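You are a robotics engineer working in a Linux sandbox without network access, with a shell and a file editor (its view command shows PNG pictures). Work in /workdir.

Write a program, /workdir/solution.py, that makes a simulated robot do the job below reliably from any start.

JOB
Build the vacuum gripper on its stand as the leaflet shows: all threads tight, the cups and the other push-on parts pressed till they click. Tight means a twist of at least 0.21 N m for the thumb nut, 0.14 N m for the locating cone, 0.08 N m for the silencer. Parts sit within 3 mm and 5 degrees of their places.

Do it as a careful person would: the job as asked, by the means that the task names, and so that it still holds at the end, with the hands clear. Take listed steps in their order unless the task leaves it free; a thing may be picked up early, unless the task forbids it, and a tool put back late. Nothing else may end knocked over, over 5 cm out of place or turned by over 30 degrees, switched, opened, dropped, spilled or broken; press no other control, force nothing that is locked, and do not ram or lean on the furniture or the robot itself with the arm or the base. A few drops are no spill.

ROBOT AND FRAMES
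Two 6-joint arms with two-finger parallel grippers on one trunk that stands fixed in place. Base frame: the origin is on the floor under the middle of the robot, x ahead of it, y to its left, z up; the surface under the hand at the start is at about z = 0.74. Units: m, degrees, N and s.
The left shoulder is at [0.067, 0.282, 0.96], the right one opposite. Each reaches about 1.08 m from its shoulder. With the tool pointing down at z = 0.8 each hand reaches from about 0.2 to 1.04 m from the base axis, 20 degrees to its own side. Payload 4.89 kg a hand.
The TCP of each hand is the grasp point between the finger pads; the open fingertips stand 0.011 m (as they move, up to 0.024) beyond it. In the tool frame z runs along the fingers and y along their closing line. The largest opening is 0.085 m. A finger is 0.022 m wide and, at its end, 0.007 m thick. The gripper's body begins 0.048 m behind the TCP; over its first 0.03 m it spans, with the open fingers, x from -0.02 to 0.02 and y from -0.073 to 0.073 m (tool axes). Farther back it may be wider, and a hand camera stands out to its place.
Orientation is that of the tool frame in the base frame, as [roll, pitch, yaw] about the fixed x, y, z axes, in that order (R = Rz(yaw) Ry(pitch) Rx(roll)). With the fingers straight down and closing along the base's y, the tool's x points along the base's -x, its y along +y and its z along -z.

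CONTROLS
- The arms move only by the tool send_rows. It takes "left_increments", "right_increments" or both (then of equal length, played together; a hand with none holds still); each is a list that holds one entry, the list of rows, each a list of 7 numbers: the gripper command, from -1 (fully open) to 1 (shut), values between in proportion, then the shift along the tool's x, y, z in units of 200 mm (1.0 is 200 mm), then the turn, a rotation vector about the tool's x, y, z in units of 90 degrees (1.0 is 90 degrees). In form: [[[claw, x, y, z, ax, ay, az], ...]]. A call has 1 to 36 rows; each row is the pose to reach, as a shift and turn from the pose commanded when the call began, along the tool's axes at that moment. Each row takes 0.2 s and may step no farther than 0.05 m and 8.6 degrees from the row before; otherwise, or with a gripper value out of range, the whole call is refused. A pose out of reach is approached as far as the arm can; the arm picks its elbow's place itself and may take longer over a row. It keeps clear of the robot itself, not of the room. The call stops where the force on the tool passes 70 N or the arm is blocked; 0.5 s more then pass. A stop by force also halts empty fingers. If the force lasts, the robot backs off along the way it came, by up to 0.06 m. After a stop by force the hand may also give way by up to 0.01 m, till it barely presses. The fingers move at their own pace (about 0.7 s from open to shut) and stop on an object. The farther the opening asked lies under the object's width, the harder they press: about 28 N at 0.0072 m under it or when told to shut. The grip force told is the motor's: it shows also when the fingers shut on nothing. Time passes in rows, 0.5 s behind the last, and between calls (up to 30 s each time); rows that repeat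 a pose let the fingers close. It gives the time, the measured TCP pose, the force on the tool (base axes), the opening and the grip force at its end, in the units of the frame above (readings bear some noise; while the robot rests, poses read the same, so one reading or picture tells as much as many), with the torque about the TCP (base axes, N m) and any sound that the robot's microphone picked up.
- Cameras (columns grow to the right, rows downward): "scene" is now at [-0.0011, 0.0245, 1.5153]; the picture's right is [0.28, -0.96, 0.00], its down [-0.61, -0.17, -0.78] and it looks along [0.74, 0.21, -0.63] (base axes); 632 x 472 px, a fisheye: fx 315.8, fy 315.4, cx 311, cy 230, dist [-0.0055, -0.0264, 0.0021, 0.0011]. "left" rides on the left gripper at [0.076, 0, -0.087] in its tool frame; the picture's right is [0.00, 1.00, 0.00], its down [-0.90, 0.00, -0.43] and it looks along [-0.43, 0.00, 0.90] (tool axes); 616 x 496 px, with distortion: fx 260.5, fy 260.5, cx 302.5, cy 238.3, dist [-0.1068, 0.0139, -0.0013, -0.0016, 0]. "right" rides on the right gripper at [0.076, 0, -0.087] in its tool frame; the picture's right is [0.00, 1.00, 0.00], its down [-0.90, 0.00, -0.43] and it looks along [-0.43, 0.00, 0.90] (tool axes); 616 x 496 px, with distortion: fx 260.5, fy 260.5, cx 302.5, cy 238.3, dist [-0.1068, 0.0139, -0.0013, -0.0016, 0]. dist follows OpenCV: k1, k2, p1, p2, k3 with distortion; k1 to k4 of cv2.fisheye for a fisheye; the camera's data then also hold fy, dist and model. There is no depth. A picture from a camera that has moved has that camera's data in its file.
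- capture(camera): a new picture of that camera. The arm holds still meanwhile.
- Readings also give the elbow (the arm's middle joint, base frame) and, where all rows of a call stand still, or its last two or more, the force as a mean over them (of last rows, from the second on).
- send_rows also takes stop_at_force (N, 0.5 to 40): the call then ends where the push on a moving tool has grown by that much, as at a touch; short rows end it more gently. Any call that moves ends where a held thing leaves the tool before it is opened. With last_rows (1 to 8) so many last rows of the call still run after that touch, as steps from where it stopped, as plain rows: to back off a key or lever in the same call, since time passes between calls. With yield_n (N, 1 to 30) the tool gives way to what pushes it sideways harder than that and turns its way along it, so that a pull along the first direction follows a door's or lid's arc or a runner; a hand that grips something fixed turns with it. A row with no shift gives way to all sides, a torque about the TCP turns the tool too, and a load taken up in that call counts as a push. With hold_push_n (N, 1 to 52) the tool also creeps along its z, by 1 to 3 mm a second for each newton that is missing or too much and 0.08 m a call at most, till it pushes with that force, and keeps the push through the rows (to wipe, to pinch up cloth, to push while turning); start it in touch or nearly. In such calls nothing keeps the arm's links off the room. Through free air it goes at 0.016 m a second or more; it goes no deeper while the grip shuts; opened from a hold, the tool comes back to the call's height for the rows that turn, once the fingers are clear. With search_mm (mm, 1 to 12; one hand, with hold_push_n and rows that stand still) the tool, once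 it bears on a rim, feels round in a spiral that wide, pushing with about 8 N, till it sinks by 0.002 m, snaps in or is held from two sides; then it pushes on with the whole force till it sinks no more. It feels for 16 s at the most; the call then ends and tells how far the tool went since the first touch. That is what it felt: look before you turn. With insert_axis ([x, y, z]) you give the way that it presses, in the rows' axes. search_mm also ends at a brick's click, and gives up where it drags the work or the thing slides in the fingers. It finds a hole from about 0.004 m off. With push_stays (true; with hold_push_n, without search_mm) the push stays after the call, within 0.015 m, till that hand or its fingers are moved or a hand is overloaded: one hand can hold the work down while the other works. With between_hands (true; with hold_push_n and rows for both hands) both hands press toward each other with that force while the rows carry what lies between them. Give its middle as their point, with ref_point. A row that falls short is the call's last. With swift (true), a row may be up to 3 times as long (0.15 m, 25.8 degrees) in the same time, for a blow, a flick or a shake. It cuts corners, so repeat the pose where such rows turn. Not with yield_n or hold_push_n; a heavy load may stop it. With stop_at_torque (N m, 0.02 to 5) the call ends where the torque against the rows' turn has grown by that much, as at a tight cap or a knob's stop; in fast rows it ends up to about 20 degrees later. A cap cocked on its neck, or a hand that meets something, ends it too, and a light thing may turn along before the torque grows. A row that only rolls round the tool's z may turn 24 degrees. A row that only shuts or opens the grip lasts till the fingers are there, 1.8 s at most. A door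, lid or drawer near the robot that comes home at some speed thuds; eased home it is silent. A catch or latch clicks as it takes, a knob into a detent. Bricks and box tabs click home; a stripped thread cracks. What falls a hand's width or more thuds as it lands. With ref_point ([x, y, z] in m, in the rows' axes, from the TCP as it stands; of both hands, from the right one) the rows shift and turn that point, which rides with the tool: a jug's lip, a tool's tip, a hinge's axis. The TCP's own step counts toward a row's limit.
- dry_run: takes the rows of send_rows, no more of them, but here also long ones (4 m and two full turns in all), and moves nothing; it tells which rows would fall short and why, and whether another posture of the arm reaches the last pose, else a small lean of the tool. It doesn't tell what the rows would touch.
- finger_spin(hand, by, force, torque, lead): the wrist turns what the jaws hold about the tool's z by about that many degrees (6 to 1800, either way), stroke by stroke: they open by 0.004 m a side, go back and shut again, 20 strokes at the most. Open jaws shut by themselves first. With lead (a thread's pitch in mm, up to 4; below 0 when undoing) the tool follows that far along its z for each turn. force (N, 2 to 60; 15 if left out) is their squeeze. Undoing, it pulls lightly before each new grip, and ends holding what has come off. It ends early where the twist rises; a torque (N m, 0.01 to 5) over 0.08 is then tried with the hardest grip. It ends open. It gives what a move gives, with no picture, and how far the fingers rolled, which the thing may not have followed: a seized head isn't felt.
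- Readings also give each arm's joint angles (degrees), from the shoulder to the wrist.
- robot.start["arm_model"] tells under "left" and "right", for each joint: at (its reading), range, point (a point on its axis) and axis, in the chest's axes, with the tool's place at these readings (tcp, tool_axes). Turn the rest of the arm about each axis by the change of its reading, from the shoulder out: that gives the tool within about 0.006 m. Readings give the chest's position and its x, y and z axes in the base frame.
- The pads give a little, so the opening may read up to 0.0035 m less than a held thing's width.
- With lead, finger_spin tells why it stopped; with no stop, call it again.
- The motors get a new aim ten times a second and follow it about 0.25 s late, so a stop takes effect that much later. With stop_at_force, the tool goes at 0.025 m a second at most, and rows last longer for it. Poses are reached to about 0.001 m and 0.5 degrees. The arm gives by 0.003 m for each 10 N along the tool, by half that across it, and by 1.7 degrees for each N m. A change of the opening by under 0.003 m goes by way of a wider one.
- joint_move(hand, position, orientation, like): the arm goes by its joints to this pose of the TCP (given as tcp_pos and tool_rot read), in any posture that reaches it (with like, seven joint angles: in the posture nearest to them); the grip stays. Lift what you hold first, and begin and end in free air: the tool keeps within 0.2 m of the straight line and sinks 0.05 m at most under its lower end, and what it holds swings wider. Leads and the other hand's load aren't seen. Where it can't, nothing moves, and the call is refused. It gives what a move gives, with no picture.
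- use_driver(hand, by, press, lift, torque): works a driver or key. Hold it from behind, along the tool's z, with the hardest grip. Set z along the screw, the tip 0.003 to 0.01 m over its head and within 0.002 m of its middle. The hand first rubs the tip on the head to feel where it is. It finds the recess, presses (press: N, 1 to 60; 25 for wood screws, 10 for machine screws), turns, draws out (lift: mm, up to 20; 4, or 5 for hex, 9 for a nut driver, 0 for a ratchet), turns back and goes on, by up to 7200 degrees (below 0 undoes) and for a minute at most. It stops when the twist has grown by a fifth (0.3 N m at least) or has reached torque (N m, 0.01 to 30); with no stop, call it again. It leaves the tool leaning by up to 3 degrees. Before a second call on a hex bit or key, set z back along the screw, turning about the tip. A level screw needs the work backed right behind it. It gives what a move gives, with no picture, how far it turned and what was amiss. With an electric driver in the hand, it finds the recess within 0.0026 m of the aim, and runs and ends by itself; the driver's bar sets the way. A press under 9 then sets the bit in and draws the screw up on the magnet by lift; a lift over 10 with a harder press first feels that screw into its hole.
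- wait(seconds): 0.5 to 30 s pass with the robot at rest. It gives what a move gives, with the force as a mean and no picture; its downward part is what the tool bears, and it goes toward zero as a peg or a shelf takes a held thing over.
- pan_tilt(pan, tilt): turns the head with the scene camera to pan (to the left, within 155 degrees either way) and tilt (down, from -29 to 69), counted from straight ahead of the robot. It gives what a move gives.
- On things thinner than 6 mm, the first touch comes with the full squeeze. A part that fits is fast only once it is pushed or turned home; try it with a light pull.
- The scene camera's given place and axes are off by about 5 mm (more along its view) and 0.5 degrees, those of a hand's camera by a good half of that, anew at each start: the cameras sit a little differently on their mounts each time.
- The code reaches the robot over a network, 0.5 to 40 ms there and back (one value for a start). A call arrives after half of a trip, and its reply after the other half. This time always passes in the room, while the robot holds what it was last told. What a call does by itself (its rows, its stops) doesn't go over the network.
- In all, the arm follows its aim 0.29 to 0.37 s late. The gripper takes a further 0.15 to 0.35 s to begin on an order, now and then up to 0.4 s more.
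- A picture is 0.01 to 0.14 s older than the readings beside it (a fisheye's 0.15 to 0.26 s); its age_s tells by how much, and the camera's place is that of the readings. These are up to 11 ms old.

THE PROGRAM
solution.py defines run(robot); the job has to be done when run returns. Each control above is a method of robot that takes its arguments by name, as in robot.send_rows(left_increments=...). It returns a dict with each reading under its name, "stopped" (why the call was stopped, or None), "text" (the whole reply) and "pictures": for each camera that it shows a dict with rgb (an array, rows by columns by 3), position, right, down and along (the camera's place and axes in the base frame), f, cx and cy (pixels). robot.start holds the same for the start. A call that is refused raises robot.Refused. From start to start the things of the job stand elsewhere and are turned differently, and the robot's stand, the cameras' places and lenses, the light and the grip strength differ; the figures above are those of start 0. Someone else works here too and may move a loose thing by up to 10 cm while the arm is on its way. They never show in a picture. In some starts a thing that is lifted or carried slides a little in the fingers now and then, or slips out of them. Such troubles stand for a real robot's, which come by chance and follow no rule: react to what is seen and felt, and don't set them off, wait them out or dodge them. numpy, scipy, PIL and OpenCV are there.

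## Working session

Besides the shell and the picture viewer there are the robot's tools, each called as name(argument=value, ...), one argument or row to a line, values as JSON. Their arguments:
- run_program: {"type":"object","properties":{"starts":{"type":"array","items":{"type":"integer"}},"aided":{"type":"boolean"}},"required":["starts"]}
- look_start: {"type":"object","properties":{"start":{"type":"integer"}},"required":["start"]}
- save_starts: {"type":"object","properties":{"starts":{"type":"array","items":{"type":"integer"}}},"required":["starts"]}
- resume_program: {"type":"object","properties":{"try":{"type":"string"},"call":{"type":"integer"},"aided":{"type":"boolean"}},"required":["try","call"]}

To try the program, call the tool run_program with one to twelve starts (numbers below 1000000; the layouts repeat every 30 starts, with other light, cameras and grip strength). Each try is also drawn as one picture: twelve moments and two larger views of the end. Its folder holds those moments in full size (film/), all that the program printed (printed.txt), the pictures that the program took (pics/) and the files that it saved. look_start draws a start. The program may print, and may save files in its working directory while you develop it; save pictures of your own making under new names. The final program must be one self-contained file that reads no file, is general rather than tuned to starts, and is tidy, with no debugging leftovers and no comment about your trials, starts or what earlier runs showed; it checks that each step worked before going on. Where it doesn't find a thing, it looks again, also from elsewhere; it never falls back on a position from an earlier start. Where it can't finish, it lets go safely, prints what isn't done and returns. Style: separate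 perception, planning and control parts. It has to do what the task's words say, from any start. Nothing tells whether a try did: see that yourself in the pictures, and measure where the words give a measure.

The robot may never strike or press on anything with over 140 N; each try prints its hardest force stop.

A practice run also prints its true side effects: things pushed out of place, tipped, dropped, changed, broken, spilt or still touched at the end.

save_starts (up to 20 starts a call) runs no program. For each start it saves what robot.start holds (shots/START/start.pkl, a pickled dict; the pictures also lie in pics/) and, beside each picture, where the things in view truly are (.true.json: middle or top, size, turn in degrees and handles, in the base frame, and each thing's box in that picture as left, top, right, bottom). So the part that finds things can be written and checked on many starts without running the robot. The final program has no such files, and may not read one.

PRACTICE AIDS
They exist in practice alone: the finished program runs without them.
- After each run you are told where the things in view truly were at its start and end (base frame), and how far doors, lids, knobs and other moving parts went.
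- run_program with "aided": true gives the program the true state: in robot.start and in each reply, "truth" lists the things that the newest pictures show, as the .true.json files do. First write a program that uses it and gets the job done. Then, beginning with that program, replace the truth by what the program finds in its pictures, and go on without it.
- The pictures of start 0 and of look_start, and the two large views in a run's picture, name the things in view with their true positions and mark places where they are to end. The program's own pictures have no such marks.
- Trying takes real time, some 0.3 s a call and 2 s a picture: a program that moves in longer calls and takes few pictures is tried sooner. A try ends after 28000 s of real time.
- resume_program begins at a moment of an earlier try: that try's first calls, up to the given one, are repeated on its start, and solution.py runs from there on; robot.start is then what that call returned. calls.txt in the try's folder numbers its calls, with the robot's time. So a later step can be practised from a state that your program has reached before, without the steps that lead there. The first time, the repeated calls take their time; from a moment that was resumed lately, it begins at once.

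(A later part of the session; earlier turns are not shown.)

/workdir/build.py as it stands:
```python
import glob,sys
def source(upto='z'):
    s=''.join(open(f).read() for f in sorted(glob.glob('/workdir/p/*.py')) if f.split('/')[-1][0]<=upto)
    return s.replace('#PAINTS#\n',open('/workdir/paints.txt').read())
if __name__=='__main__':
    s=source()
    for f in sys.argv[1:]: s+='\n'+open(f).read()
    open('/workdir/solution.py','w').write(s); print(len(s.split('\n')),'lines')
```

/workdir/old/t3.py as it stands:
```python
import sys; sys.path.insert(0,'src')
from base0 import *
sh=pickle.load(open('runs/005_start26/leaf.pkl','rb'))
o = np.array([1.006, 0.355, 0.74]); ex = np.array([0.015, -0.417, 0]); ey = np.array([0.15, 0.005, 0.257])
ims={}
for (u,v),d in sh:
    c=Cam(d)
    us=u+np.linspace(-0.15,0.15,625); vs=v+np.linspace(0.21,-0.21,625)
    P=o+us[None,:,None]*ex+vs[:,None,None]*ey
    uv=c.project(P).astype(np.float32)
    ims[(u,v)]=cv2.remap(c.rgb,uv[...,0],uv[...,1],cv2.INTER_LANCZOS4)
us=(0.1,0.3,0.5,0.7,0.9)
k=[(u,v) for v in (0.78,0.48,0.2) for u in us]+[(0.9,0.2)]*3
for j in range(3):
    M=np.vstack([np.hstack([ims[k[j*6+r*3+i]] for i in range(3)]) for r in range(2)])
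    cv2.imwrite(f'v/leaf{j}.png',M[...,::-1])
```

```bash
cd /workdir && cat p/c_perception.py
```

```text
# ======================================================================================
# Perception
# ======================================================================================

SHADE_AXES = np.arange(-1.8, 2.6, 0.05), np.arange(-2.6, 2.0, 0.05), np.arange(-2.8, 1.6, 0.15)


def shades(image):
    """Each pixel's redness, blueness and lightness, as logarithms and counted from the bench's."""
    red, green, blue = cv2.split(cv2.log(image.astype(np.float32) + 8))
    layers = red - green, blue - green, (red + green + blue) / 3
    bench = (abs(layers[0] + layers[1] + 0.34) < 0.18) & (layers[2] > 3.9)
    return [layer - (np.median(layer[bench][::7]) if bench.any() else 0) for layer in layers]


@functools.cache
def likelihoods():
    """For each paint and shade, how much less likely that paint is than the likeliest, as a logarithm."""
    tables = []
    for mixture in PAINTS.values():
        density = 0.0
        for weight, *shape in mixture:
            bells = [np.exp(-0.5 * ((axis - mean) / spread) ** 2) / spread for axis, mean, spread in zip(SHADE_AXES, shape[:3], shape[3:])]
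            density = density + weight * np.einsum("i,j,k->ijk", *bells)
        tables.append(np.log(density + 0.5).ravel().astype(np.float32))
    return np.maximum(tables - np.max(tables, axis=0), -6).astype(np.float16)


def in_sight(middles, radius):
    """Whether balls, given in a camera's frame, may show in its picture and are near enough to tell much."""
    return (np.linalg.norm(middles, axis=-1) < 0.45 + radius) & (abs(middles[..., :2]).max(-1) < 1.4 * middles[..., 2] + 2 * radius)


class Camera:
    """A hand's camera: its lens, and how it sits on the tool."""

    def __init__(self, picture, tool):
        self.shape = picture["rgb"].shape[:2]
        self.focal, self.centre = np.array([picture["f"], picture["fy"]]), np.array([picture["cx"], picture["cy"]]) - 0.5
        self.bend = np.array(picture["dist"], float)
        pose = frame(picture["position"])
        pose[:3, :3] = Rotation.from_matrix(np.array([picture["right"], picture["down"], picture["along"]]).T).as_matrix()
        self.mount = inverse(tool) @ pose
        matrix = np.array([[self.focal[0], 0, self.centre[0]], [0, self.focal[1], self.centre[1]], [0, 0, 1]])
        pixels = np.indices(self.shape, np.float32)[::-1].reshape(2, -1).T.reshape(-1, 1, 2).copy()
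        flat = cv2.undistortPointsIter(pixels, matrix, self.bend, None, None, (cv2.TERM_CRITERIA_COUNT, 12, 0))
        self.rays = np.dstack([flat.reshape(*self.shape, 2), np.ones(self.shape, np.float32)])

    def project(self, points):
        """The pixels of points in the camera's frame."""
        k1, k2, p1, p2, k3 = map(float, self.bend)
        ahead = np.maximum(points[..., 2], 0.002)
        x, y = points[..., 0] / ahead, points[..., 1] / ahead
        square = x * x + y * y
        scale = 1 + square * (k1 + square * (k2 + square * k3)) + 2 * p1 * y + 2 * p2 * x
        return np.stack([(x * scale + p2 * square) * float(self.focal[0]) + float(self.centre[0]),
                         (y * scale + p1 * square) * float(self.focal[1]) + float(self.centre[1])], axis=-1)


class View:
    """One picture from a hand, and how much of it the known things explain."""

    def __init__(self, camera, rgb, tool, gap):
        self.camera, self.tool = camera, tool
        self.image = cv2.GaussianBlur(rgb, (0, 0), 0.6)
        self.hand = Thing(Kind("hand", gripper(gap)), tool)
        self.shades = np.zeros(camera.shape, np.int32)
        for layer, axis in zip(shades(self.image), SHADE_AXES):
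            self.shades = self.shades * len(axis) + np.clip(np.rint((layer - axis[0]) / (axis[1] - axis[0])), 0, len(axis) - 1).astype(np.int32)
        self.free = self.known = None

    @property
    def pose(self):
        return self.tool @ self.camera.mount

    def project(self, points):
        return self.camera.project(apply(inverse(self.pose), points))

    def cell(self, pixels, border=0):
        """Array indices of pixels, and which of them lie in the picture."""
        rows, columns = self.camera.shape
        u, v = pixels[..., 0], pixels[..., 1]
        inside = (u >= border) & (u <= columns - 1 - border) & (v >= border) & (v <= rows - 1 - border)
        return ((np.clip(v, 0, rows - 1) + 0.5).astype(np.int32), (np.clip(u, 0, columns - 1) + 0.5).astype(np.int32)), inside

    def may_show(self, thing):
        return in_sight(apply(inverse(self.pose), thing.middle), thing.kind.radius)

    def likelihood(self, paint, where=slice(None)):
        return likelihoods()[list(PAINTS).index(paint)][self.shades[where]]

    def trace(self, thing, solid, grow):
        """The window of the picture in which a solid may show, and its depth there."""
        local = inverse(thing.pose) @ self.pose
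        lattice = np.array(list(itertools.product(*np.linspace(solid.low - grow, solid.high + grow, 3).T)))
        pixels = self.camera.project(apply(inverse(local), lattice))
        first, last = (np.clip(corner, 0, self.camera.shape[::-1]).astype(int) for corner in (pixels.min(0) - 4, pixels.max(0) + 5))
        window = slice(first[1], last[1]), slice(first[0], last[0])
        return window, solid.depth(local[:3, 3].astype(np.float32), self.camera.rays[window] @ local[:3, :3].T.astype(np.float32), grow)

    def explain(self, bench, things):
        """Starts afresh: `free` is how far each ray over the bench runs unhindered, `known` how well its pixel is explained."""
        self.free, self.known = np.zeros(self.camera.shape, np.float16), np.maximum(self.likelihood("bench"), -4)
        window, depth = self.trace(bench, bench.kind.solids[0], 0)
        self.free[window] = np.where(np.isfinite(depth), np.inf, 0)
        for thing in [self.hand, *things]:
            self.add(thing)

    def add(self, thing):
        for solid in thing.kind.solids:
            window, depth = self.trace(thing, solid, 0.012 if solid.paint == "paper" else 0.003)
            self.free[window] = np.minimum(self.free[window], depth * (1e-3 if solid.paint == "paper" else 1))
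            self.known[window] = np.where(np.isfinite(depth), np.maximum(self.known[window], self.likelihood(solid.paint, window)), self.known[window])

    def shows_bench_for(self, thing):
        """Whether the bare bench shows where the thing should be."""
        points, _, paints = thing.kind.samples
        where, inside = self.cell(self.project(apply(thing.pose, points)))
        bare = self.likelihood("bench", where) > likelihoods()[paints, self.shades[where]] + 3
        return self.may_show(thing) and (inside & bare).mean() > 0.6


def find_bench(views):
    """The bench's top: the largest patch of its colour in the plane of the table."""
    cell, corner = 0.006, np.array([0.3, -1.1])
    grid = np.dstack([*(np.indices((230, 370)) * cell + corner[:, None, None]), np.full((230, 370), TABLE)])
    green = np.zeros(grid.shape[:2], np.uint8)
    for view in views:
        where, inside = view.cell(view.project(grid))
        green += inside & (np.linalg.norm(grid - view.pose[:3, 3], axis=2) < 0.6) & (view.likelihood("bench", where) > view.likelihood("grey", where) + 4)
    labels, _ = ndimage.label(ndimage.binary_opening(green > 0, iterations=3))
    patch = np.argwhere(labels == np.bincount(labels.ravel())[1:].argmax() + 1)
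    middle, sides, turn = cv2.minAreaRect((patch * cell + corner).astype(np.float32))
    xs, ys = (np.array([-1, 1]) * (side / 2 - 0.018) / MM for side in sides)
    return Thing(Kind("bench", [Box("bench", xs, ys, (-1, 0))]), frame((*middle, TABLE), (0, 0, turn)))


def evidence(views, kind, poses, among=None):
    """For each pose: how much better the pictures are explained with such a thing, from 1 (wholly) down.
    It counts against a pose if it cuts into the relief that it lies `among`."""
    points, normals, paints = kind.samples
    total, seen = np.zeros((2, len(poses)))
    for view in views:
        local = (inverse(view.pose) @ poses).astype(np.float32)
        near = in_sight(local[:, :3, :3] @ kind.middle + local[:, :3, 3], kind.radius)
        local = local[near]
        turned = local[:, :3, :3].transpose(0, 2, 1)
        places = (points + MM * normals).astype(np.float32) @ turned + local[:, None, :3, 3]
        where, inside = view.cell(view.camera.project(places))
        facing = np.maximum(-np.einsum("hnk,hnk->hn", normals.astype(np.float32) @ turned, places), 0)
        facing *= (inside & (places[..., 2] < view.free[where])) / np.sqrt(np.einsum("hnk,hnk->hn", places, places))
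        gain = likelihoods()[paints, view.shades[where]].astype(np.float32) - view.known[where]
        total[near] += (facing * gain).sum(1)
        seen[near] += facing.sum(1)
    buried = among.meets(apply_each(poses, points), -0.002).mean(1) if among else 0
    return total / (seen + (3 if kind is LEAFLET else 0.1) * len(points)) / 4 - 3 * buried


def turned_about(poses, pivot, turns):
    """Poses, each turned about a point of its own by a rotation vector in the base's axes."""
    rotations = Rotation.from_rotvec(turns, degrees=True).as_matrix()
    result = poses.copy()
    result[:, :3, :3] = rotations @ poses[:, :3, :3]
    result[:, :3, 3] += (poses[:, :3, :3] - result[:, :3, :3]) @ pivot
    return result


def guesses(views, kind, tilts, aloft, headings, chance):
    """Poses that put a point of the thing on a pixel of its colour that nothing explains yet."""
    points, _, paints = kind.samples
    paint = kind.solids[0].paint
    points = points[paints == list(PAINTS).index(paint)]
    eyes, rays = [], []
    for view in views:
        open_to_view = view.free > 0 if aloft else np.isinf(view.free)
        found = view.camera.rays[::2, ::2][(open_to_view & (view.likelihood(paint) - view.known > 2))[::2, ::2]]
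        rays.append(found @ view.pose[:3, :3].T)
        eyes.append(np.tile(view.pose[:3, 3], (len(found), 1)))
    eyes, rays = np.vstack(eyes), np.vstack(rays)
    count = (4000 if aloft else 1200) if len(rays) else 0
    picks = chance.integers(max(len(rays), 1), size=count)
    poses = np.array([kind.resting(tilt) for tilt in tilts])[chance.integers(len(tilts), size=count)]
    poses = turned_about(poses, kind.middle, chance.uniform(*headings, (count, 1)) * UP)
    poses[:, 2, 3] += TABLE + (chance.uniform(0, 0.1, count) if aloft else 0)
    marks = np.einsum("hij,hj->hi", poses[:, :3, :3], points[chance.integers(len(points), size=count)]) + poses[:, :3, 3]
    poses[:, :3, 3] += eyes[picks] + rays[picks] * (marks[:, 2:] - eyes[picks, 2:]) / rays[picks, 2:] - marks
    return poses


def find(views, kind, tilts=(0,), among=None, headings=(-180, 180)):
    """The pose that the pictures speak for most, and how clearly. `among` a relief, it need not lie on the bench."""
    poses = guesses(views, kind, tilts, among is not None, headings, np.random.default_rng(1))
    if not len(poses):
        return None, 0.0
    merits = np.concatenate([evidence(views, kind, poses[first:first + 500], among) for first in range(0, len(poses), 500)])
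    return climb(views, kind, poses[np.argsort(-merits)[:10]], among)


def climb(views, kind, best, among=None):
    """Improves the poses by ever smaller random steps, and gives the best with its evidence."""
    chance, aloft = np.random.default_rng(2), among is not None
    for spread in (0.3, 0.2, 0.15, 0.1, 0.06, 0.04, 0.02, 0.01):
        shifts, turns = chance.normal(size=(2, len(best) * 40, 3)) * spread * chance.random((2, len(best) * 40, 1))
        shifts[::40] = turns[::40] = 0
        poses = turned_about(np.repeat(best, 40, axis=0), kind.middle, np.degrees(turns) * (aloft, aloft, 1))
        poses[:, :3, 3] += shifts * kind.radius * (1, 1, aloft)
        merits = evidence(views, kind, poses, among)
        winners = merits.reshape(-1, 40).argmax(1) + 40 * np.arange(len(best))
        winners = winners[np.argsort(-merits[winners])][:max(2, len(best) - 3)]
        best = poses[winners]
    return best[0], float(merits[winners[0]])


def edge_offsets(image, pixels, normals, span):
    """How far along its normal the likeliest edge lies from each pixel, and how strong it is."""
    offsets = np.arange(-span - 1, span + 1.01, 0.5)
    lines = pixels[:, None] + offsets[:, None] * normals[:, None]
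    profile = sum(cv2.remap(image, (lines + aside * normals[:, None, ::-1] * (1, -1)).astype(np.float32), None, cv2.INTER_CUBIC)
                  .astype(np.float32) for aside in (-0.8, 0, 0.8)) / 3
    slope = np.linalg.norm(profile[:, 2:] - profile[:, :-2], axis=2)
    before, here, after, offsets = slope[:, :-2], slope[:, 1:-1], slope[:, 2:], offsets[2:-2]
    merit = np.where((here >= before) & (here > after), here, 0) * np.exp(-0.5 * (offsets / (0.6 * span)) ** 2)
    peak = np.arange(len(pixels)), merit.argmax(1)
    between = 0.25 * (before - after)[peak] / np.minimum((before - 2 * here + after)[peak], -1e-6)
    return offsets[peak[1]] + between, here[peak] * (merit[peak] > 0)


def sightings(view, thing, scene, span, solids=None, focus=None):
    """The thing's visible edge points, their normals in the picture, the offsets of the edges found, and weights."""
    eye = view.pose[:3, 3]
    rows = np.vstack([solid.edges(apply(inverse(thing.pose), eye)) for solid in solids or thing.kind.solids])
    points = apply(thing.pose, rows[:, :3])
    keep = view.cell(view.project(points), span + 3)[1] & (np.linalg.norm(points - eye, axis=1) < 0.4)
    if focus is not None:
        keep &= np.linalg.norm(points - focus, axis=1) < 0.09
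    rows, points = rows[keep], points[keep]
    rays, keep = points - eye, np.ones(len(points), bool)
    squared = np.einsum("nk,nk->n", rays, rays)
    for other in [view.hand, *scene]:
        toward = other.middle - eye
        near = np.linalg.norm(np.clip(rays @ toward / squared, 0, 1)[:, None] * rays - toward, axis=1) < other.kind.radius + 0.002
        if near.any():
            keep[near] &= other.depth(eye, rays[near], 0.001 if other is view.hand else -0.0003) > 1
    rows, points = rows[keep], points[keep]
    if not len(points):
        return points, np.zeros((0, 2)), np.zeros(0), np.zeros(0)
    pixels, tangents = view.project(points), rows[:, 3:6] @ thing.pose[:3, :3].T
    normals = (view.project(points + 1e-4 * tangents / np.linalg.norm(tangents, axis=1)[:, None]) - pixels)[:, ::-1] * (1, -1)
    normals /= np.linalg.norm(normals, axis=1)[:, None] + 1e-12
    offsets, strength = edge_offsets(view.image, pixels, normals, span)
    return points, normals, offsets, rows[:, 6] * np.minimum(strength / 25, 1) * (strength > 6)


@dataclass
class Body:
    """Things that move as one. `slack` is how far (mm) and by how many degrees it may be off,
    along and about the axes of `pivot`."""
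    things: list
    slack: tuple
    pivot: np.ndarray = None
    focus: np.ndarray = None
    moved: np.ndarray = field(default_factory=lambda: np.zeros(6))
    support: float = 0.0


def refine(views, bodies, scene, spans=(6, 3, 2), cameras=()):
    """Moves the bodies, and tunes the given cameras, till the outlines lie on the pictures' edges."""
    camera_slack = (3, 3, 3, 0.5, 0.5, 0.5)
    slack = np.concatenate([*(body.slack for body in bodies), *(camera_slack for _ in cameras)]) + 1e-4
    moved = np.zeros(len(slack))
    for span in spans:
        blocks, pivots = [], [frame(body.things[0].middle) if body.pivot is None else body.pivot for body in bodies]
        for (index, body), view in itertools.product(enumerate(bodies), views):
            for thing in filter(view.may_show, body.things):
                points, normals, offsets, weights = sightings(view, thing, scene, span, focus=body.focus)
                if len(points) < 4:
                    continue
                pixels = view.project(points)
                per_mm = np.stack([((view.project(points + 0.1 * MM * axis) - pixels) * normals).sum(1) * 10 for axis in np.eye(3)], 1)
                columns, slopes = list(range(6 * index, 6 * index + 6)), [twist_slopes(points, per_mm, pivots[index])]
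                if view.camera in cameras:
                    first = 6 * (len(bodies) + cameras.index(view.camera))
                    columns += range(first, first + 6)
                    slopes.append(-twist_slopes(points, per_mm, view.pose))
                blocks.append((index, np.array(columns), np.hstack(slopes), offsets, weights))
        step, fitting = np.zeros(len(slack)), np.zeros((len(bodies), 2))
        for tolerance in (span, span / 2, span / 3, span / 4, span / 4, span / 4):
            matrix, vector, fitting = np.diag(slack ** -2.0), -moved / slack ** 2, 0 * fitting
            for index, columns, slopes, offsets, weights in blocks:
                misses = offsets - slopes @ step[columns]
                weighted = slopes.T * weights / (1 + (misses / tolerance) ** 2) ** 1.5
                matrix[np.ix_(columns, columns)] += weighted @ slopes
                vector[columns] += weighted @ offsets
                fitting[index] += ((weights > 0) & (abs(misses) < 1)).sum(), len(weights)
            step = np.linalg.solve(matrix, vector)
        moved += step
        for index, (body, pivot) in enumerate(zip(bodies, pivots)):
            twist = step[6 * index:6 * index + 6]
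            motion = pivot @ frame(twist[:3] * MM, twist[3:]) @ inverse(pivot)
            body.moved, body.support = moved[6 * index:6 * index + 6], fitting[index, 0] / (fitting[index, 1] + 10)
            for thing in body.things:
                thing.pose = motion @ thing.pose
        for camera, change in zip(cameras, step[6 * len(bodies):].reshape(-1, 6)):
            camera.mount = camera.mount @ frame(change[:3] * MM, change[3:])


def twist_slopes(points, per_mm, pivot):
    """Pixels per mm and per degree of a motion along and about the pivot's axes."""
    levers = np.cross((points - pivot[:3, 3]) / MM, per_mm) * math.radians(1)
    return np.hstack([per_mm @ pivot[:3, :3], levers @ pivot[:3, :3]])


def match(views, thing, scene, solids=None):
    """How well a thing's outline, or that of some of its solids, lies on the pictures' edges."""
    fitting = count = 0
    for view in filter(lambda view: view.may_show(thing), views):
        _, _, offsets, weights = sightings(view, thing, scene, 3, solids)
        fitting, count = fitting + (weights * np.exp(-(offsets / 0.8) ** 2)).sum(), count + len(weights)
    return fitting / (count + 10)


def explain(views, scene, things):
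    for view in views:
        view.explain(scene.bench, things)


def settle_ends(views, thing, scene):
    """Turns a thing end for end if its pins, studs and holes match better so."""
    other = Thing(thing.kind, thing.pose @ frame(turn=(0, 0, 180)))
    thing.pose = max(thing, other, key=lambda one: match(views, one, [one, *scene.without(thing)], thing.kind.keys)).pose


def find_fixtures(views, scene):
    """Finds the bench, the leaflet and the stand; tells whether all are there."""
    scene.bench = find_bench(views)
    explain(views, scene, [])
    pose, clearness = find(views, LEAFLET, LEAFLET.tilts, headings=(-120, -60))
    if clearness < 0.05:
        return False
    leaflet = Thing(LEAFLET, pose)
    refine(views, [Body([leaflet], (30, 30, 0, 0, 0, 5))], [leaflet], (16, 10, 6, 3))
    scene.fixtures = [leaflet, Thing(PROP, frame(leaflet.pose[:3, 3], (0, 0, heading(leaflet.pose[:, 0]))))]
    explain(views, scene, scene.fixtures)
    pose, clearness = find(views, STAND)
    scene.stand = Thing(STAND, pose) if clearness > 0.25 else None
    return scene.stand is not None


def orient_stand(views, scene):
    """The stand is nearly square: its pins tell along which side the beam goes."""
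    stands = [Thing(STAND, scene.stand.pose @ frame(turn=(0, 0, turn))) for turn in (0, 90)]
    for stand in stands:
        refine(views, [Body([stand], (5, 5, 0, 0, 0, 3))], [stand, *scene.without(scene.stand)], (6, 4, 3))
    scene.stand = max(stands, key=lambda stand: match(views, stand, [stand], STAND.keys))


def track_assembly(views, scene, step=None):
    """Follows the beam, which has play on its pins, and then the part that carries a step's seat."""
    if STEPS[0] in scene.built:
        refine(views, [Body(scene.carried_by(STEPS[0]), (0.7, 0.7, 0, 0, 0, 1), scene.seat(STEPS[0]))], scene.things, (8, 5, 3))
    if step and step.host:
        slack = (0.4, 0.4, 0, 0, 0, 1.5 if step.host.kind is CROSS_ARM else 0.3)
        body = Body(scene.carried_by(step.host), slack, scene.seat(step.host), scene.seat(step)[:3, 3])
        refine(views, [body], scene.things, (6 if step.host.kind is CROSS_ARM else 3, 3, 2))


def track_loose(views, scene, part):
    """Finds a part exactly, near where it was; tells whether it is there."""
    rest = scene.without(part)
    explain(views, scene, rest)
    pose, clearness = climb(views, part.kind, part.pose[None])
    options = [Thing(part.kind, pose), Thing(part.kind, part.pose)]
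    for option in options:
        refine(views, [Body([option], (1.5, 1.5, 0, 0, 0, 2))], [option, *rest], (3, 2) if part.kind is SPRING else (5, 3, 2))
    part.pose = max(options, key=lambda option: fit(views, option, rest)).pose
    return clearness > 0.25 or match(views, part, scene.things) > (0.55 if part.standing else 0.35)


def track_shift(views, others, part, shifts, slack, pivot):
    """Finds a part that may be off by one of the shifts."""
    options = [Thing(part.kind, shifted(part.pose, shift)) for shift in shifts]
    merits = [match(views, option, [option, *others]) - 0.7 * np.linalg.norm(shift) for option, shift in zip(options, shifts)]
    part.pose = options[np.argmax(merits)].pose
    refine(views, [Body([part], slack, pivot)], [part, *others], (3, 2))


def on_pin(views, others, step, seat):
    """A step's part as it is seen on its pin, at whatever height."""
    part = Thing(step.kind, seat)
    track_shift(views, others, part, np.arange(-0.002, step.entry + 0.002, 0.001)[:, None] * UP, (0.5, 0.5, 1, 2, 2, 2), seat)
    return part


def is_seated(views, scene, step):
    track_assembly(views, scene)
    home, others = scene.built[step].pose, scene.without(scene.built[step])
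    seen = on_pin(views, others, step, home)
    off = np.linalg.norm((seen.pose - home)[:3, 3])
    return match(views, seen, [seen, *others]) > 0.2 and seen.tilt < 4 and off < (0.005 if step.kind is SPRING else 0.003)


def fit(views, thing, others):
    """How well a thing's colours and its outline agree with the pictures."""
    return evidence(views, thing.kind, thing.pose[None])[0] + match(views, thing, [thing, *others])


def find_parts(views, scene, cameras):
    """Finds the parts that stand on the bench, the large ones first, and tunes the cameras on them."""
    for kinds in ((BEAM, CROSS_ARM, EJECTOR), (CONE, SENSOR, FILTER, PLUG, NUT, CUP, SILENCER, SPRING)):
        explain(views, scene, scene.things)
        for kind in [kind for kind in kinds for _ in range(scene.lacking().count(kind))]:
            pose, clearness = find(views, kind)
            if clearness > 0.4 and scene.inland(pose[:3, 3]) > -0.01:
                scene.loose.append(Thing(kind, pose))
                for view in views:
                    view.add(scene.loose[-1])
        slack, spans = ((5, 5, 0, 0, 0, 3), (10, 7, 4, 3)) if BEAM in kinds else ((1, 1, 0, 0, 0, 1), (4, 3, 2))
        refine(views, [Body([thing], slack) for thing in [scene.stand, *scene.loose]], scene.things, spans, cameras)
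    for thing in [scene.stand, *scene.loose]:
        if thing.kind.keys:
            settle_ends(views, thing, scene)


def check_parts(views, scene):
    """Forgets the parts that are not where they were, and those that had fallen."""
    track_assembly(views, scene)
    if all(step.joint in ("rest", "loose") for step in scene.built):
        for step in [step for step in STEPS if step in scene.built]:
            if step.host not in (None, *scene.built) or match(views, scene.built[step], scene.things) < 0.25:
                del scene.built[step]
    explain(views, scene, scene.without(*scene.loose))
    scene.loose = [part for part in scene.loose if part.standing and evidence(views, part.kind, part.pose[None])[0] > 0.35]


def suspects(views, scene, kind):
    """Where a missing part may be, the likeliest place first: on the bench, on top of other things, or on its seat."""
    explain(views, scene, scene.things)
    seats = [scene.seat(step) for step in scene.free_seats(kind)[:1]]
    for _ in range(4):
        on_top, clearness = find(views, kind, kind.tilts, Relief(scene.things))
        options = [find(views, kind, kind.tilts), (on_top, clearness - 0.1), *((seat, 0.3) for seat in seats)]
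        pose, clearness = max(options, key=lambda option: option[1])
        if clearness < 0.12:
            return
        yield Thing(kind, pose)
        seats = [seat for seat in seats if seat is not pose]
        for view in views:
            view.add(Thing(kind, pose))


def ways_to_rest(views, scene, kind):
    """The likeliest poses of a missing part, each with its odds: on its pin, on the bench on each of its sides, or on other things."""
    for step in scene.free_seats(kind)[:1]:
        yield on_pin(views, scene.things, step, scene.seat(step)), 0.2
    for tilts, among in itertools.product([(tilt,) for tilt in kind.tilts], (None, Relief(scene.things))):
        pose, clearness = find(views, kind, tilts, among)
        if clearness < 0.05:
            continue
        aloft, turned = among is not None, turned_about(pose[None], kind.middle, 180 * UP)[0]
        for pose in [pose, pose @ kind.end_for_end] if kind.round and aloft else [pose, turned] if not kind.round or tilts[0] % 180 else [pose]:
            part = Thing(kind, climb(views, kind, pose[None], among)[0])
            refine(views, [Body([part], (3, 3, 3 * aloft, 6 * aloft, 6 * aloft, 6))], [part, *scene.things], (7, 5, 3, 2))
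            yield part, -0.12 * aloft


def identify(views, scene):
    """Tells from close views which of the missing parts is there, if any, and how it rests."""
    track_assembly(views, scene)
    explain(views, scene, scene.things)
    options = [option for kind in dict.fromkeys(scene.lacking()) for option in ways_to_rest(views, scene, kind)]
    merits = [fit(views, part, scene.things) + odds for part, odds in options]
    if max(merits, default=0) < 0.5:
        return None
    part = options[np.argmax(merits)][0]
    if part.kind.keys:
        settle_ends(views, part, scene)
    return part
```

```bash
cd /workdir && cat t3.py && (time python t3.py 0,1,2,3,4,5,6,7,8,9) 2>&1 | tail -40
```

```text
from dev import *
for run in [(RUNS+['runs/018_start1'])[int(i)] for i in sys.argv[1].split(',')]:
    views,cams,T,st=load(run); t0=time.time(); sc=Scene()
    ok=find_fixtures([v for v in views if v.name!='cal'],sc); orient_stand(views,sc)
    find_parts(views,sc,cams); lack=sc.lacking()
    err=max((min(distance(t.pose,f.pose) for f in sc.loose if f.kind is t.kind)*1000,t.kind.name) for t in T)
    keyed=[round(t.pose[:,0]@f.pose[:,0]) for t in T for f in sc.loose if f.kind is t.kind and t.kind.keys]
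    print(run[-2:],ok,[k.name for k in lack],'%.1f %s'%err,keyed,'stand',sc.stand.pose[:2,3]*1000,round(heading(sc.stand.pose[:,0]),1),'leaflet',sc.fixtures[0].pose[:2,3],round(heading(sc.fixtures[0].pose[:,0])),'gone',sum(v.shows_bench_for(p) for v in views for p in sc.loose),'%.0fs'%(time.time()-t0),end=' ')
    print([round(match(views,t,[t,*sc.without(sc.stand)],STAND.keys),2) for t in [Thing(STAND,sc.stand.pose@frame(turn=(0,0,a))) for a in (0,180,90,270)]],end=' ')
    T_=lambda t:t and (KN[t.kind],t.pose.copy())
    pickle.dump((dict(bench=(sc.bench.kind.high,sc.bench.pose),stand=T_(sc.stand),fixtures=[T_(t) for t in sc.fixtures],loose=[T_(t) for t in sc.loose],built={}),st),open(f'v/scene{run[-2:]}.pkl','wb'))
    n=len(sc.loose); check_parts(views,sc); print('kept',len(sc.loose),n)
32 True [] 1.4 silencer [1, 1] stand [854.97 -49.97] -90.0 leaflet [ 1.08 -0.03] -88 gone 0 21s [np.float64(0.46), np.float64(0.15), np.float64(0.0), np.float64(0.0)] kept 20 20
33 True [] 0.9 spring [1, 1] stand [854.95 -50.1 ] -90.0 leaflet [ 1.12 -0.08] -90 gone 0 22s [np.float64(0.43), np.float64(0.13), np.float64(0.0), np.float64(0.0)] kept 20 20
35 True [] 0.8 thumb nut [1, 1] stand [854.94 100.09] -90.0 leaflet [1.06 0.01] -97 gone 0 21s [np.float64(0.41), np.float64(0.12), np.float64(0.0), np.float64(0.0)] kept 20 20
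37 True [] 1.2 filter [1, 1] stand [854.91 150.14] -90.0 leaflet [1.04 0.02] -86 gone 0 21s [np.float64(0.37), np.float64(0.1), np.float64(0.0), np.float64(0.0)] kept 20 20
40 True [] 0.9 sensor [1, 1] stand [855.01 -49.92] -89.9 leaflet [ 1.06 -0.13] -92 gone 0 19s [np.float64(0.45), np.float64(0.14), np.float64(0.0), np.float64(0.0)] kept 20 20
43 True [] 1.5 spring [1, 1] stand [854.97 100.17] -90.0 leaflet [1.1  0.02] -91 gone 0 21s [np.float64(0.43), np.float64(0.13), np.float64(0.0), np.float64(0.0)] kept 20 20
46 True [] 0.8 silencer [1, 1] stand [854.87  50.05] -90.0 leaflet [ 1.09 -0.05] -100 gone 0 20s [np.float64(0.46), np.float64(0.13), np.float64(0.0), np.float64(0.0)] kept 20 20
49 True [] 1.6 spring [1, 1] stand [854.95  49.93] -89.9 leaflet [1.1  0.16] -85 gone 0 19s [np.float64(0.39), np.float64(0.13), np.float64(0.0), np.float64(0.0)] kept 20 20
52 True [] 1.3 cup [1, 1] stand [854.98 -50.11] -89.9 leaflet [ 1.12 -0.12] -89 gone 0 17s [np.float64(0.42), np.float64(0.15), np.float64(0.0), np.float64(0.0)] kept 20 20
57 True [] 0.8 spring [1, 1] stand [854.98 150.21] -89.9 leaflet [1.11 0.26] -94 gone 0 21s [np.float64(0.47), np.float64(0.11), np.float64(0.0), np.float64(0.0)] kept 20 20

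real	3m46.057s
user	3m38.567s
sys	0m4.248s
```

```bash
cd /workdir && cat p/b_kit.py
```

```text
# ======================================================================================
# The kit: what the things look like, and where the leaflet puts them
# ======================================================================================

class Box:
    """A block with its edges along the axes of its thing."""

    def __init__(self, paint, xs, ys, zs):
        self.paint = paint
        self.low, self.high = np.sort([xs, ys, zs]).T * MM
        self.faces = np.prod(self.high - self.low) / (self.high - self.low)
        self.area = 2 * self.faces.sum()

    def skin(self, count, chance):
        """Random points on the surface, with their normals."""
        points = chance.uniform(self.low, self.high, (count, 3))
        normals = np.eye(3)[chance.choice(3, count, p=self.faces / self.faces.sum())] * chance.choice([-1, 1], (count, 1))
        return np.where(normals > 0, self.high, np.where(normals < 0, self.low, points)), normals

    def depth(self, eye, rays, grow=0.0):
        """After how many lengths of each ray it enters the solid; infinite for a miss."""
        enter, leave = 0.0, np.inf
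        for axis in range(3):
            along = np.where(rays[..., axis] == 0, 1e-9, rays[..., axis])
            a, b = (self.low[axis] - grow - eye[..., axis]) / along, (self.high[axis] + grow - eye[..., axis]) / along
            enter, leave = np.maximum(enter, np.minimum(a, b)), np.minimum(leave, np.maximum(a, b))
        return np.where(enter < leave, enter, np.inf)

    def edges(self, eye):
        """Rows of point, tangent and weight along the edges that face the eye."""
        rows = [np.zeros((0, 7))]
        for axis, first, second in itertools.product(range(3), (0, 1), (0, 1)):
            sides = ((axis + 1) % 3, first), ((axis + 2) % 3, second)
            facing = sum(eye[k] > self.high[k] if upper else eye[k] < self.low[k] for k, upper in sides)
            if facing:
                count = max(1, int((self.high - self.low)[axis] / 0.003))
                share = np.zeros((count, 3))
                share[:, axis] = (np.arange(count) + 0.5) / count
                for k, upper in sides:
                    share[:, k] = upper
                rows.append(np.c_[self.low + share * (self.high - self.low), np.tile(np.eye(3)[axis], (count, 1)),
                                  np.full(count, 1.0 if facing == 1 else 0.3)])
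        return np.vstack(rows)


class Turned:
    """A solid of revolution about an upright axis, from its radii at rising heights."""

    def __init__(self, paint, profile, x=0.0, y=0.0):
        self.paint = paint
        self.axis = np.array([x, y, 0.0]) * MM
        self.profile = np.array([(0, profile[0][1]), *profile, (0, profile[-1][1])], float) * MM
        radius = self.profile[:, 0].max()
        self.low = self.axis + (-radius, -radius, self.profile[0, 1])
        self.high = self.axis + (radius, radius, self.profile[-1, 1])
        self.steps = np.diff(self.profile, axis=0)
        self.area = np.pi * (self.profile[1:, 0] + self.profile[:-1, 0]) @ np.hypot(*self.steps.T)

    def _points(self, radius, height, angle):
        return self.axis + np.c_[radius * np.cos(angle), radius * np.sin(angle), height + 0 * angle]

    def skin(self, count, chance):
        share = np.linspace(0, 1, 40, endpoint=False)[:, None, None]
        line = (self.profile[:-1] + share * self.steps).transpose(1, 0, 2).reshape(-1, 2)
        swept = np.cumsum(line[:, 0] * np.repeat(np.hypot(*self.steps.T), 40))
        picks = np.searchsorted(swept, (np.arange(count) + chance.random()) / max(count, 1) * swept[-1])
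        (radius, height), band = line[picks].T, picks // 40
        angle = 2.39996 * np.arange(count)
        outward, rise = (self.steps[band] / np.hypot(*self.steps[band].T)[:, None]).T
        return self._points(radius, height, angle), np.c_[rise * np.cos(angle), rise * np.sin(angle), -outward]

    def depth(self, eye, rays, grow=0.0):
        x, y, z = np.moveaxis(eye - self.axis, -1, 0)
        dx, dy, dz = np.moveaxis(rays, -1, 0)
        dz = np.where(dz == 0, 1e-9, dz)
        nearest = np.inf
        for (radius, foot), (outward, rise) in zip(self.profile, self.steps):
            if rise > 0:
                a, b = (foot - grow - z) / dz, (foot + rise + grow - z) / dz
                enter, leave = np.maximum(np.minimum(a, b), 0), np.maximum(a, b)
                slope = outward / (rise + 2 * max(grow, 0))
                wide, widening = radius + grow + slope * (z - foot + max(grow, 0)), slope * dz
                square, linear = dx * dx + dy * dy - widening ** 2, x * dx + y * dy - wide * widening
                constant = x * x + y * y - wide ** 2
                with np.errstate(all="ignore"):
                    side = constant / (np.sqrt(linear ** 2 - square * constant) - linear)
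                hit = np.where((square * enter + 2 * linear) * enter + constant < 0, enter, side)
                nearest = np.minimum(nearest, np.where((hit >= enter) & (hit < leave), hit, np.inf))
        return nearest

    def edges(self, eye):
        x, y, z = eye - self.axis
        away, toward = math.hypot(x, y) + 1e-9, math.atan2(y, x)
        rows = [np.zeros((0, 7))]
        for index, (radius, height) in enumerate(self.profile[1:-1], 1):
            angle = np.linspace(0, 2 * np.pi, max(12, int(radius * 4000)), endpoint=False)
            below, above = (rise * (away * np.cos(angle - toward) - radius) > outward * (z - height)
                            for outward, rise in self.steps[index - 1:index + 1])
            angle = angle[below != above]
            rows.append(np.c_[self._points(radius, height, angle), -np.sin(angle), np.cos(angle), 0 * angle, 1 + 0 * angle])
            outward, rise = self.steps[index]
            cosine = (radius + outward * (z - height) / rise) / away if rise > 0 else 1
            share = np.arange(0.0007, rise, 0.0015) / max(rise, 1e-9)
            for side in (-1, 1) if abs(cosine) < 1 else ():
                angle = toward + side * math.acos(cosine) + 0 * share
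                rows.append(np.c_[self._points(radius + share * outward, height + share * rise, angle),
                                  outward * np.cos(angle), outward * np.sin(angle), rise + 0 * angle, 1 + 0 * angle])
        return np.vstack(rows)


def stud(paint, x, y, radius, foot, top):
    return Turned(paint, [(radius, foot), (radius, top - 0.7), (radius - 0.7, top)], x, y)


def hole(x, y, radius, level):
    return Turned("dark", [(radius, level), (radius, level + 0.05)], x, y)


def bore(radius):
    """The mouth of the hole in a part's foot."""
    return hole(0, 0, radius, -0.05)


class Kind:
    """A shape that stands on z = 0. The pads take it across its y, `width` apart, with the fingertips
    `grip` over its foot; it may `slide` so far down between them and still be held.
    `keys` are the solids that tell its two ends apart; `tilts` are those at which it can rest."""

    def __init__(self, name, solids, keys=(), width=0.0, grip=0.0, tilts=(0, 90, 180)):
        self.name, self.solids, self.keys = name, [*solids, *keys], list(keys)
        self.width, self.grip, self.tilts = width * MM, grip * MM, tilts
        self.slide = float(np.clip(solids[0].high[2] - self.grip, 0.015, 0.026))
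        self.round = isinstance(solids[0], Turned)
        self.low = np.min([solid.low for solid in self.solids], axis=0)
        self.high = np.max([solid.high for solid in self.solids], axis=0)
        self.middle = (self.low + self.high) / 2
        self.radius = float(np.linalg.norm(self.high - self.middle))
        self.end_for_end = frame(2 * self.middle, (0, 180, 0))
        self.hull = self.skin(600)[0]
        self.samples = self.skin(round(50 + 1800 * self.radius))

    def skin(self, count):
        """Points on the outside, their normals and their paints."""
        chance, area = np.random.default_rng(0), sum(solid.area for solid in self.solids)
        pieces = []
        for solid in self.solids:
            points, normals = solid.skin(round(count * solid.area / area), chance)
            free = self.depth(points + 0.00002 * normals, normals) > 0
            pieces.append((points[free], normals[free], np.full(free.sum(), list(PAINTS).index(solid.paint))))
        return [np.concatenate(column) for column in zip(*pieces)]

    def depth(self, eye, rays, grow=0.0):
        return functools.reduce(np.minimum, (solid.depth(eye, rays, grow) for solid in self.solids))

    def resting(self, tilt=0.0):
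        """Its pose when it is tilted about its x and lies on z = 0."""
        pose = frame(turn=(tilt, 0, 0)) @ frame(-self.middle * (1, 1, tilt != 0))
        return raised(pose, -apply(pose, self.hull)[:, 2].min())


@dataclass(eq=False)
class Thing:
    kind: Kind
    pose: np.ndarray

    @property
    def middle(self):
        return apply(self.pose, self.kind.middle)

    @property
    def tilt(self):
        return math.degrees(math.acos(np.clip(self.pose[2, 2], -1, 1)))

    @property
    def hull(self):
        return apply(self.pose, self.kind.hull)

    @property
    def footprint(self):
        """Its shadow, just above the bench."""
        return self.hull * (1, 1, 0) + (TABLE + 0.002) * UP

    @property
    def standing(self):
        return self.tilt < 3 and self.pose[2, 3] < TABLE + 0.002

    def depth(self, eye, rays, grow=0.0):
        return self.kind.depth(apply(inverse(self.pose), eye), rays @ self.pose[:3, :3], grow)


#PAINTS#

STAND = Kind("stand", [
    Box("dark", (-60, 60), (-66, 66), (32.5, 43.5)), Box("teal", (-68.8, 68.8), (-66.7, 66.7), (0, 4.6)),
    Turned("dark", [(35, 4.6), (35, 32.5)]),
], keys=[Turned("steel", [(radius, 43.5), (radius, 57), (radius - 1.4, 57), (radius - 1.4, 59.3)], x, y) for radius, x, y in ((5, -30, -35), (3.5, 30, 35))])
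LEAFLET = Kind("leaflet", [Box("paper", (-216, 216), (0, 2), (0, 303))], tilts=(-28,))
PROP = Kind("leaflet's prop", [Box("paper", (-216, 216), (2, 170), (0, 200))])
BEAM = Kind("beam", [
    Box("orange", (-45, 45), (-65, 65), (0, 5.6)), Box("bar", (-160.4, 160.4), (-17.5, 17.5), (5.6, 25.3)),
    *[stud("steel", 88 * side, 0, 3.9, 25.3, 51.1) for side in (-1, 1)],
    *[stud("steel", 144 * side, 0, 3.7, 25.3, 34.9) for side in (-1, 1)],
    *[Box("dark", (x + 14 * side, x + 18.9 * side), (-17.5, 17.5), (25.3, 33.6)) for x in (-88, 88) for side in (-1, 1)],
], keys=[
    hole(-30, -35, 5.5, 5.6), hole(30, 35, 4, 5.6), stud("brass", -18, 50, 4.9, 5.6, 16.6), stud("steel", 18, -50, 3.9, 5.6, 16.6),
    stud("steel", -25, 0, 2.9, 25.3, 35.3), stud("steel", 25, 0, 4.8, 25.3, 35.3),
], width=36, grip=10, tilts=(0,))
CROSS_ARM = Kind("cross arm", [
    Box("blue", (-107.8, 107.8), (-12.9, 12.9), (0, 13.3)), hole(0, 0, 4.7, 13.3),
    *[Turned("steel", [(5.4, 18), (5.4, 42.7)], 92 * side) for side in (-1, 1)],
    *[stud("brass", 92 * side, 0, 3.1, 42.7, 51.6) for side in (-1, 1)],
    *[Turned("brass", [(9, 13.3), (9, 18)], 92 * side) for side in (-1, 1)],
], width=26, grip=4, tilts=(0, 90, 180))
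EJECTOR = Kind("ejector", [Box("red", (-39.6, 39.6), (-14.6, 14.6), (0, 26.7))],
               keys=[stud("brass", -25, 0, 2.9, 26.7, 36.7), stud("steel", 25, 0, 4.7, 26.7, 36.7)], width=30, grip=7, tilts=(0, 90, -90, 180))
NUT = Kind("thumb nut", [Turned("brass", [(9.1, 0), (9.1, 6), (13.4, 6), (13.4, 19)]), hole(0, 0, 4.2, 19), bore(4.2)], width=27.5, grip=4)
SILENCER = Kind("silencer", [Turned("grey", [(10.3, 0), (10.3, 30.7), (8, 39.3)]), bore(3.6)], width=20.7, grip=10)
FILTER = Kind("filter", [Turned("green", [(12.8, 0), (12.8, 28.7), (9, 33)]), bore(5.5)], width=26, grip=7)
PLUG = Kind("plug", [Turned("brass", [(10.2, 0), (10.2, 29.2), (6.5, 32.2), (6.5, 36.9), (7.6, 38.9), (7.6, 41.9), (5.6, 44.9)]), bore(5.5)],
            width=20.7, grip=12)
SENSOR = Kind("sensor", [Turned("yellow", [(8.9, 0), (8.9, 53), (6.9, 55)]), hole(0, 0, 6, 55), bore(4.5)], width=17.7, grip=20)
CONE = Kind("cone", [Turned("white", [(11.9, 0), (11.9, 49.7), (3.9, 69.6)]), bore(4.5)], width=24, grip=24, tilts=(0, 90))
SPRING = Kind("spring", [Turned("coil", [(8, 0), (8, 23)])], width=17.2, grip=5, tilts=(0, 90))
CUP = Kind("cup", [Turned("dark", [(11.1, 0), (11.1, 5.6), (17.3, 15.2), (10.8, 24.6), (19.5, 28.5), (19.5, 29.5)])],
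           width=35.5, grip=7)


FULL_OPENING = 0.085


def gripper(gap):
    """The hand's outline at this opening, in the tool's frame: the fingers first."""
    half, tip = gap / MM / 2, fingertip(gap) / MM
    pieces = [((-11, 11), (half, half + 7), (tip - 38, tip)), ((-11, 11), (half, half + 13), (tip - 38, tip - 6)),
              ((-14, 14), (half, half + 32), (tip - 52, tip - 38)), ((-20, 20), (min(half, 30), 75), (-95, tip - 50))]
    fingers = [Box("dark", xs, np.multiply(ys, side), zs) for xs, ys, zs in pieces for side in (-1, 1)]
    return fingers + [Box("dark", (-20, 20), (-38, 38), (-97, -48)), Box("dark", (-38, 38), (-38, 38), (-160, -97)),
                      Box("dark", (-56, -30), (-17, 17), (-122, -82))]


CAMERA_HOUSING = [Box("dark", (62, 92), (-25, 25), (-110, -82)), Box("dark", (38, 62), (-20, 20), (-112, -90))]


@dataclass(eq=False)
class Step:
    """One part of the leaflet: it goes to `seat` on the part of the step `host`, over a pin that rises
    `entry` above the seat. The joint is "rest", "loose", "click" or "thread"."""
    name: str
    kind: Kind
    host: "Step"
    seat: np.ndarray
    joint: str
    entry: float
    torque: float = 0.0
    lead: float = 0.0

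    @property
    def delicate(self):
        """Whether the part goes on a push-on part, which a hard grip could lever off."""
        return self.host is not None and self.host.joint == "click"


def leaflet_steps():
    def step(name, kind, host, place, joint, entry, turn=0, **thread):
        steps.append(Step(name, kind, host, frame(np.array(place) * MM, (0, 0, turn)), joint, entry * MM, **thread))
        return steps[-1]

    steps, ends = [], {"right": 1, "left": -1}
    beam = step("beam", BEAM, None, (0, 0, 45), "rest", 15)
    arms = {end: step(f"{end} cross arm", CROSS_ARM, beam, (88 * sign, 0, 26), "loose", 26, 90) for end, sign in ends.items()}
    for end, sign in ends.items():
        step(f"{end} thumb nut", NUT, beam, (88 * sign, 0, 40), "thread", 12, torque=0.21, lead=1.25)
    ejector = step("ejector", EJECTOR, beam, (0, 0, 26), "click", 10)
    step("silencer", SILENCER, ejector, (-25, 0, 27.5), "thread", 10, torque=0.08, lead=1.0)
    step("filter", FILTER, ejector, (25, 0, 27.5), "click", 10)
    step("plug", PLUG, beam, (-18, 50, 6), "click", 11)
    step("sensor", SENSOR, beam, (18, -50, 6), "click", 10)
    for end, sign in ends.items():
        step(f"{end} cone", CONE, beam, (144 * sign, 0, 26), "thread", 10, torque=0.14, lead=1.25)
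    for kind, height, joint, entry in ((SPRING, 20, "loose", 32), (CUP, 44, "click", 8.5)):
        for (end, arm), number in itertools.product(arms.items(), (1, 2)):
            step(f"{kind.name} {number} on the {end} cross arm", kind, arm, (92 * (-1) ** number, 0, height), joint, entry)
    return steps


STEPS = leaflet_steps()


class Scene:
    """What is known to be where."""

    def __init__(self):
        self.bench = self.stand = None
        self.fixtures, self.loose, self.built = [], [], {}

    @property
    def things(self):
        return [*self.fixtures, *([self.stand] if self.stand else []), *self.built.values(), *self.loose]

    def without(self, *things):
        return [thing for thing in self.things if thing not in things]

    def host(self, step):
        return self.built[step.host] if step.host else self.stand

    def seat(self, step):
        """Where a step's part belongs, also while its host is not yet in place."""
        if step.host and step.host not in self.built:
            return self.seat(step.host) @ step.seat
        return self.host(step).pose @ step.seat

    def carried_by(self, step):
        """A step's part and all that is built on it."""
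        return [self.built[step], *(thing for other in self.built if other.host is step for thing in self.carried_by(other))]

    def to_come(self, before=None):
        """The parts that are still to be built, up to the last of a kind, at their seats."""
        last = max(index for index, step in enumerate(STEPS) if before in (None, step.kind))
        return [Thing(step.kind, self.seat(step)) for step in STEPS[:last + (before is None)] if step not in self.built]

    def lacking(self):
        """The kinds of the parts whose whereabouts are not known."""
        kinds = [step.kind for step in STEPS if step not in self.built]
        for part in self.loose:
            kinds.remove(part.kind)
        return kinds

    def free_seats(self, kind):
        return [step for step in STEPS if step.kind is kind and step not in self.built and step.host in (None, *self.built)]

    def add(self, part):
        """Enters a part: as built if it sits on a free seat's pin."""
        for step in self.free_seats(part.kind):
            off = inverse(self.seat(step)) @ part.pose
            square = part.kind.round or (abs(off[0, 0]) if part.kind is CROSS_ARM else off[0, 0]) > 0.99
            if square and part.tilt < 7 and math.hypot(*off[:2, 3]) < 0.0025 and -0.005 < off[2, 3] < step.entry - 0.002:
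                self.built[step] = part
                return
        self.loose.append(part)

    def forget(self, thing):
        """Counts a part as missing, unless others are built on it."""
        hosts = [step.host for step in self.built]
        self.loose = [part for part in self.loose if part is not thing]
        self.built = {step: part for step, part in self.built.items() if part is not thing or step in hosts}

    def inland(self, points):
        """How far points lie inside the bench's edge."""
        return (self.bench.kind.high - abs(apply(inverse(self.bench.pose), points)))[..., :2].min(-1)


class Relief:
    """For each spot of the bench, the heights of the things' tops and of their undersides."""

    CELL, CORNER, SHAPE = 0.002, np.array([0.3, -0.95]), (560, 950)

    def __init__(self, things):
        self.things, self._widened = list(things), {}
        self.heights = np.maximum(2 - self._depths(2.0, -UP), np.float32(TABLE))

    def _depths(self, level, way):
        depths = np.full(self.SHAPE, np.inf, np.float32)
        for thing in self.things:
            cells = np.unravel_index(self.cells(thing.hull), self.SHAPE)
            window = tuple(slice(max(index.min() - 8, 0), min(index.max() + 9, size)) for index, size in zip(cells, self.SHAPE))
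            x, y = np.mgrid[window] * self.CELL + self.CORNER[:, None, None]
            depths[window] = np.minimum(depths[window], thing.depth(np.dstack([x, y, np.full(x.shape, level)]), way))
        return depths

    def undersides(self):
        return self._depths(0.0, UP)

    def _room(self):
        return cv2.distanceTransform((self.heights <= TABLE + MM).astype(np.uint8), cv2.DIST_L2, 5) * self.CELL

    def cells(self, points):
        row, column = (np.clip((points[..., k] - self.CORNER[k]) / self.CELL + 0.5, 0, self.SHAPE[k] - 1).astype(np.int32) for k in (0, 1))
        return row * self.SHAPE[1] + column

    def _spread(self, layer, margin):
        """The greatest value of the tops, or the least of the undersides, within the margin of each cell."""
        if (layer, margin) not in self._widened:
            disc = cv2.getStructuringElement(cv2.MORPH_ELLIPSE, (2 * round(max(margin, 0) / self.CELL) + 1,) * 2)
            self._widened[layer, margin] = cv2.dilate(self.heights, disc) if layer == "tops" else cv2.erode(self.undersides, disc)
        return self._widened[layer, margin]

    def tops(self, cells, margin):
        return self._spread("tops", margin).take(cells)

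    def overlap(self, points, margin):
        """By how much each set of points has to rise to clear all that lies within the margin beside it."""
        return (self.tops(self.cells(points), margin) - points[..., 2]).max(-1)

    def meets(self, points, margin):
        """Which points lie in the bench or within the margin of a thing; with a margin below zero, so deep inside it."""
        cells, heights = self.cells(points), points[..., 2]
        beneath = heights < self._spread("undersides", margin).take(cells) - margin
        return (heights < self.tops(cells, margin) + min(margin, MM)) & (~beneath | (heights < TABLE + MM))

    def room(self, points):
        """The level distance from each point to the nearest thing."""
        return self._room.take(self.cells(points))
```

```bash
cd /workdir && python build.py src/devhook.py
```

```text
2178 lines
```

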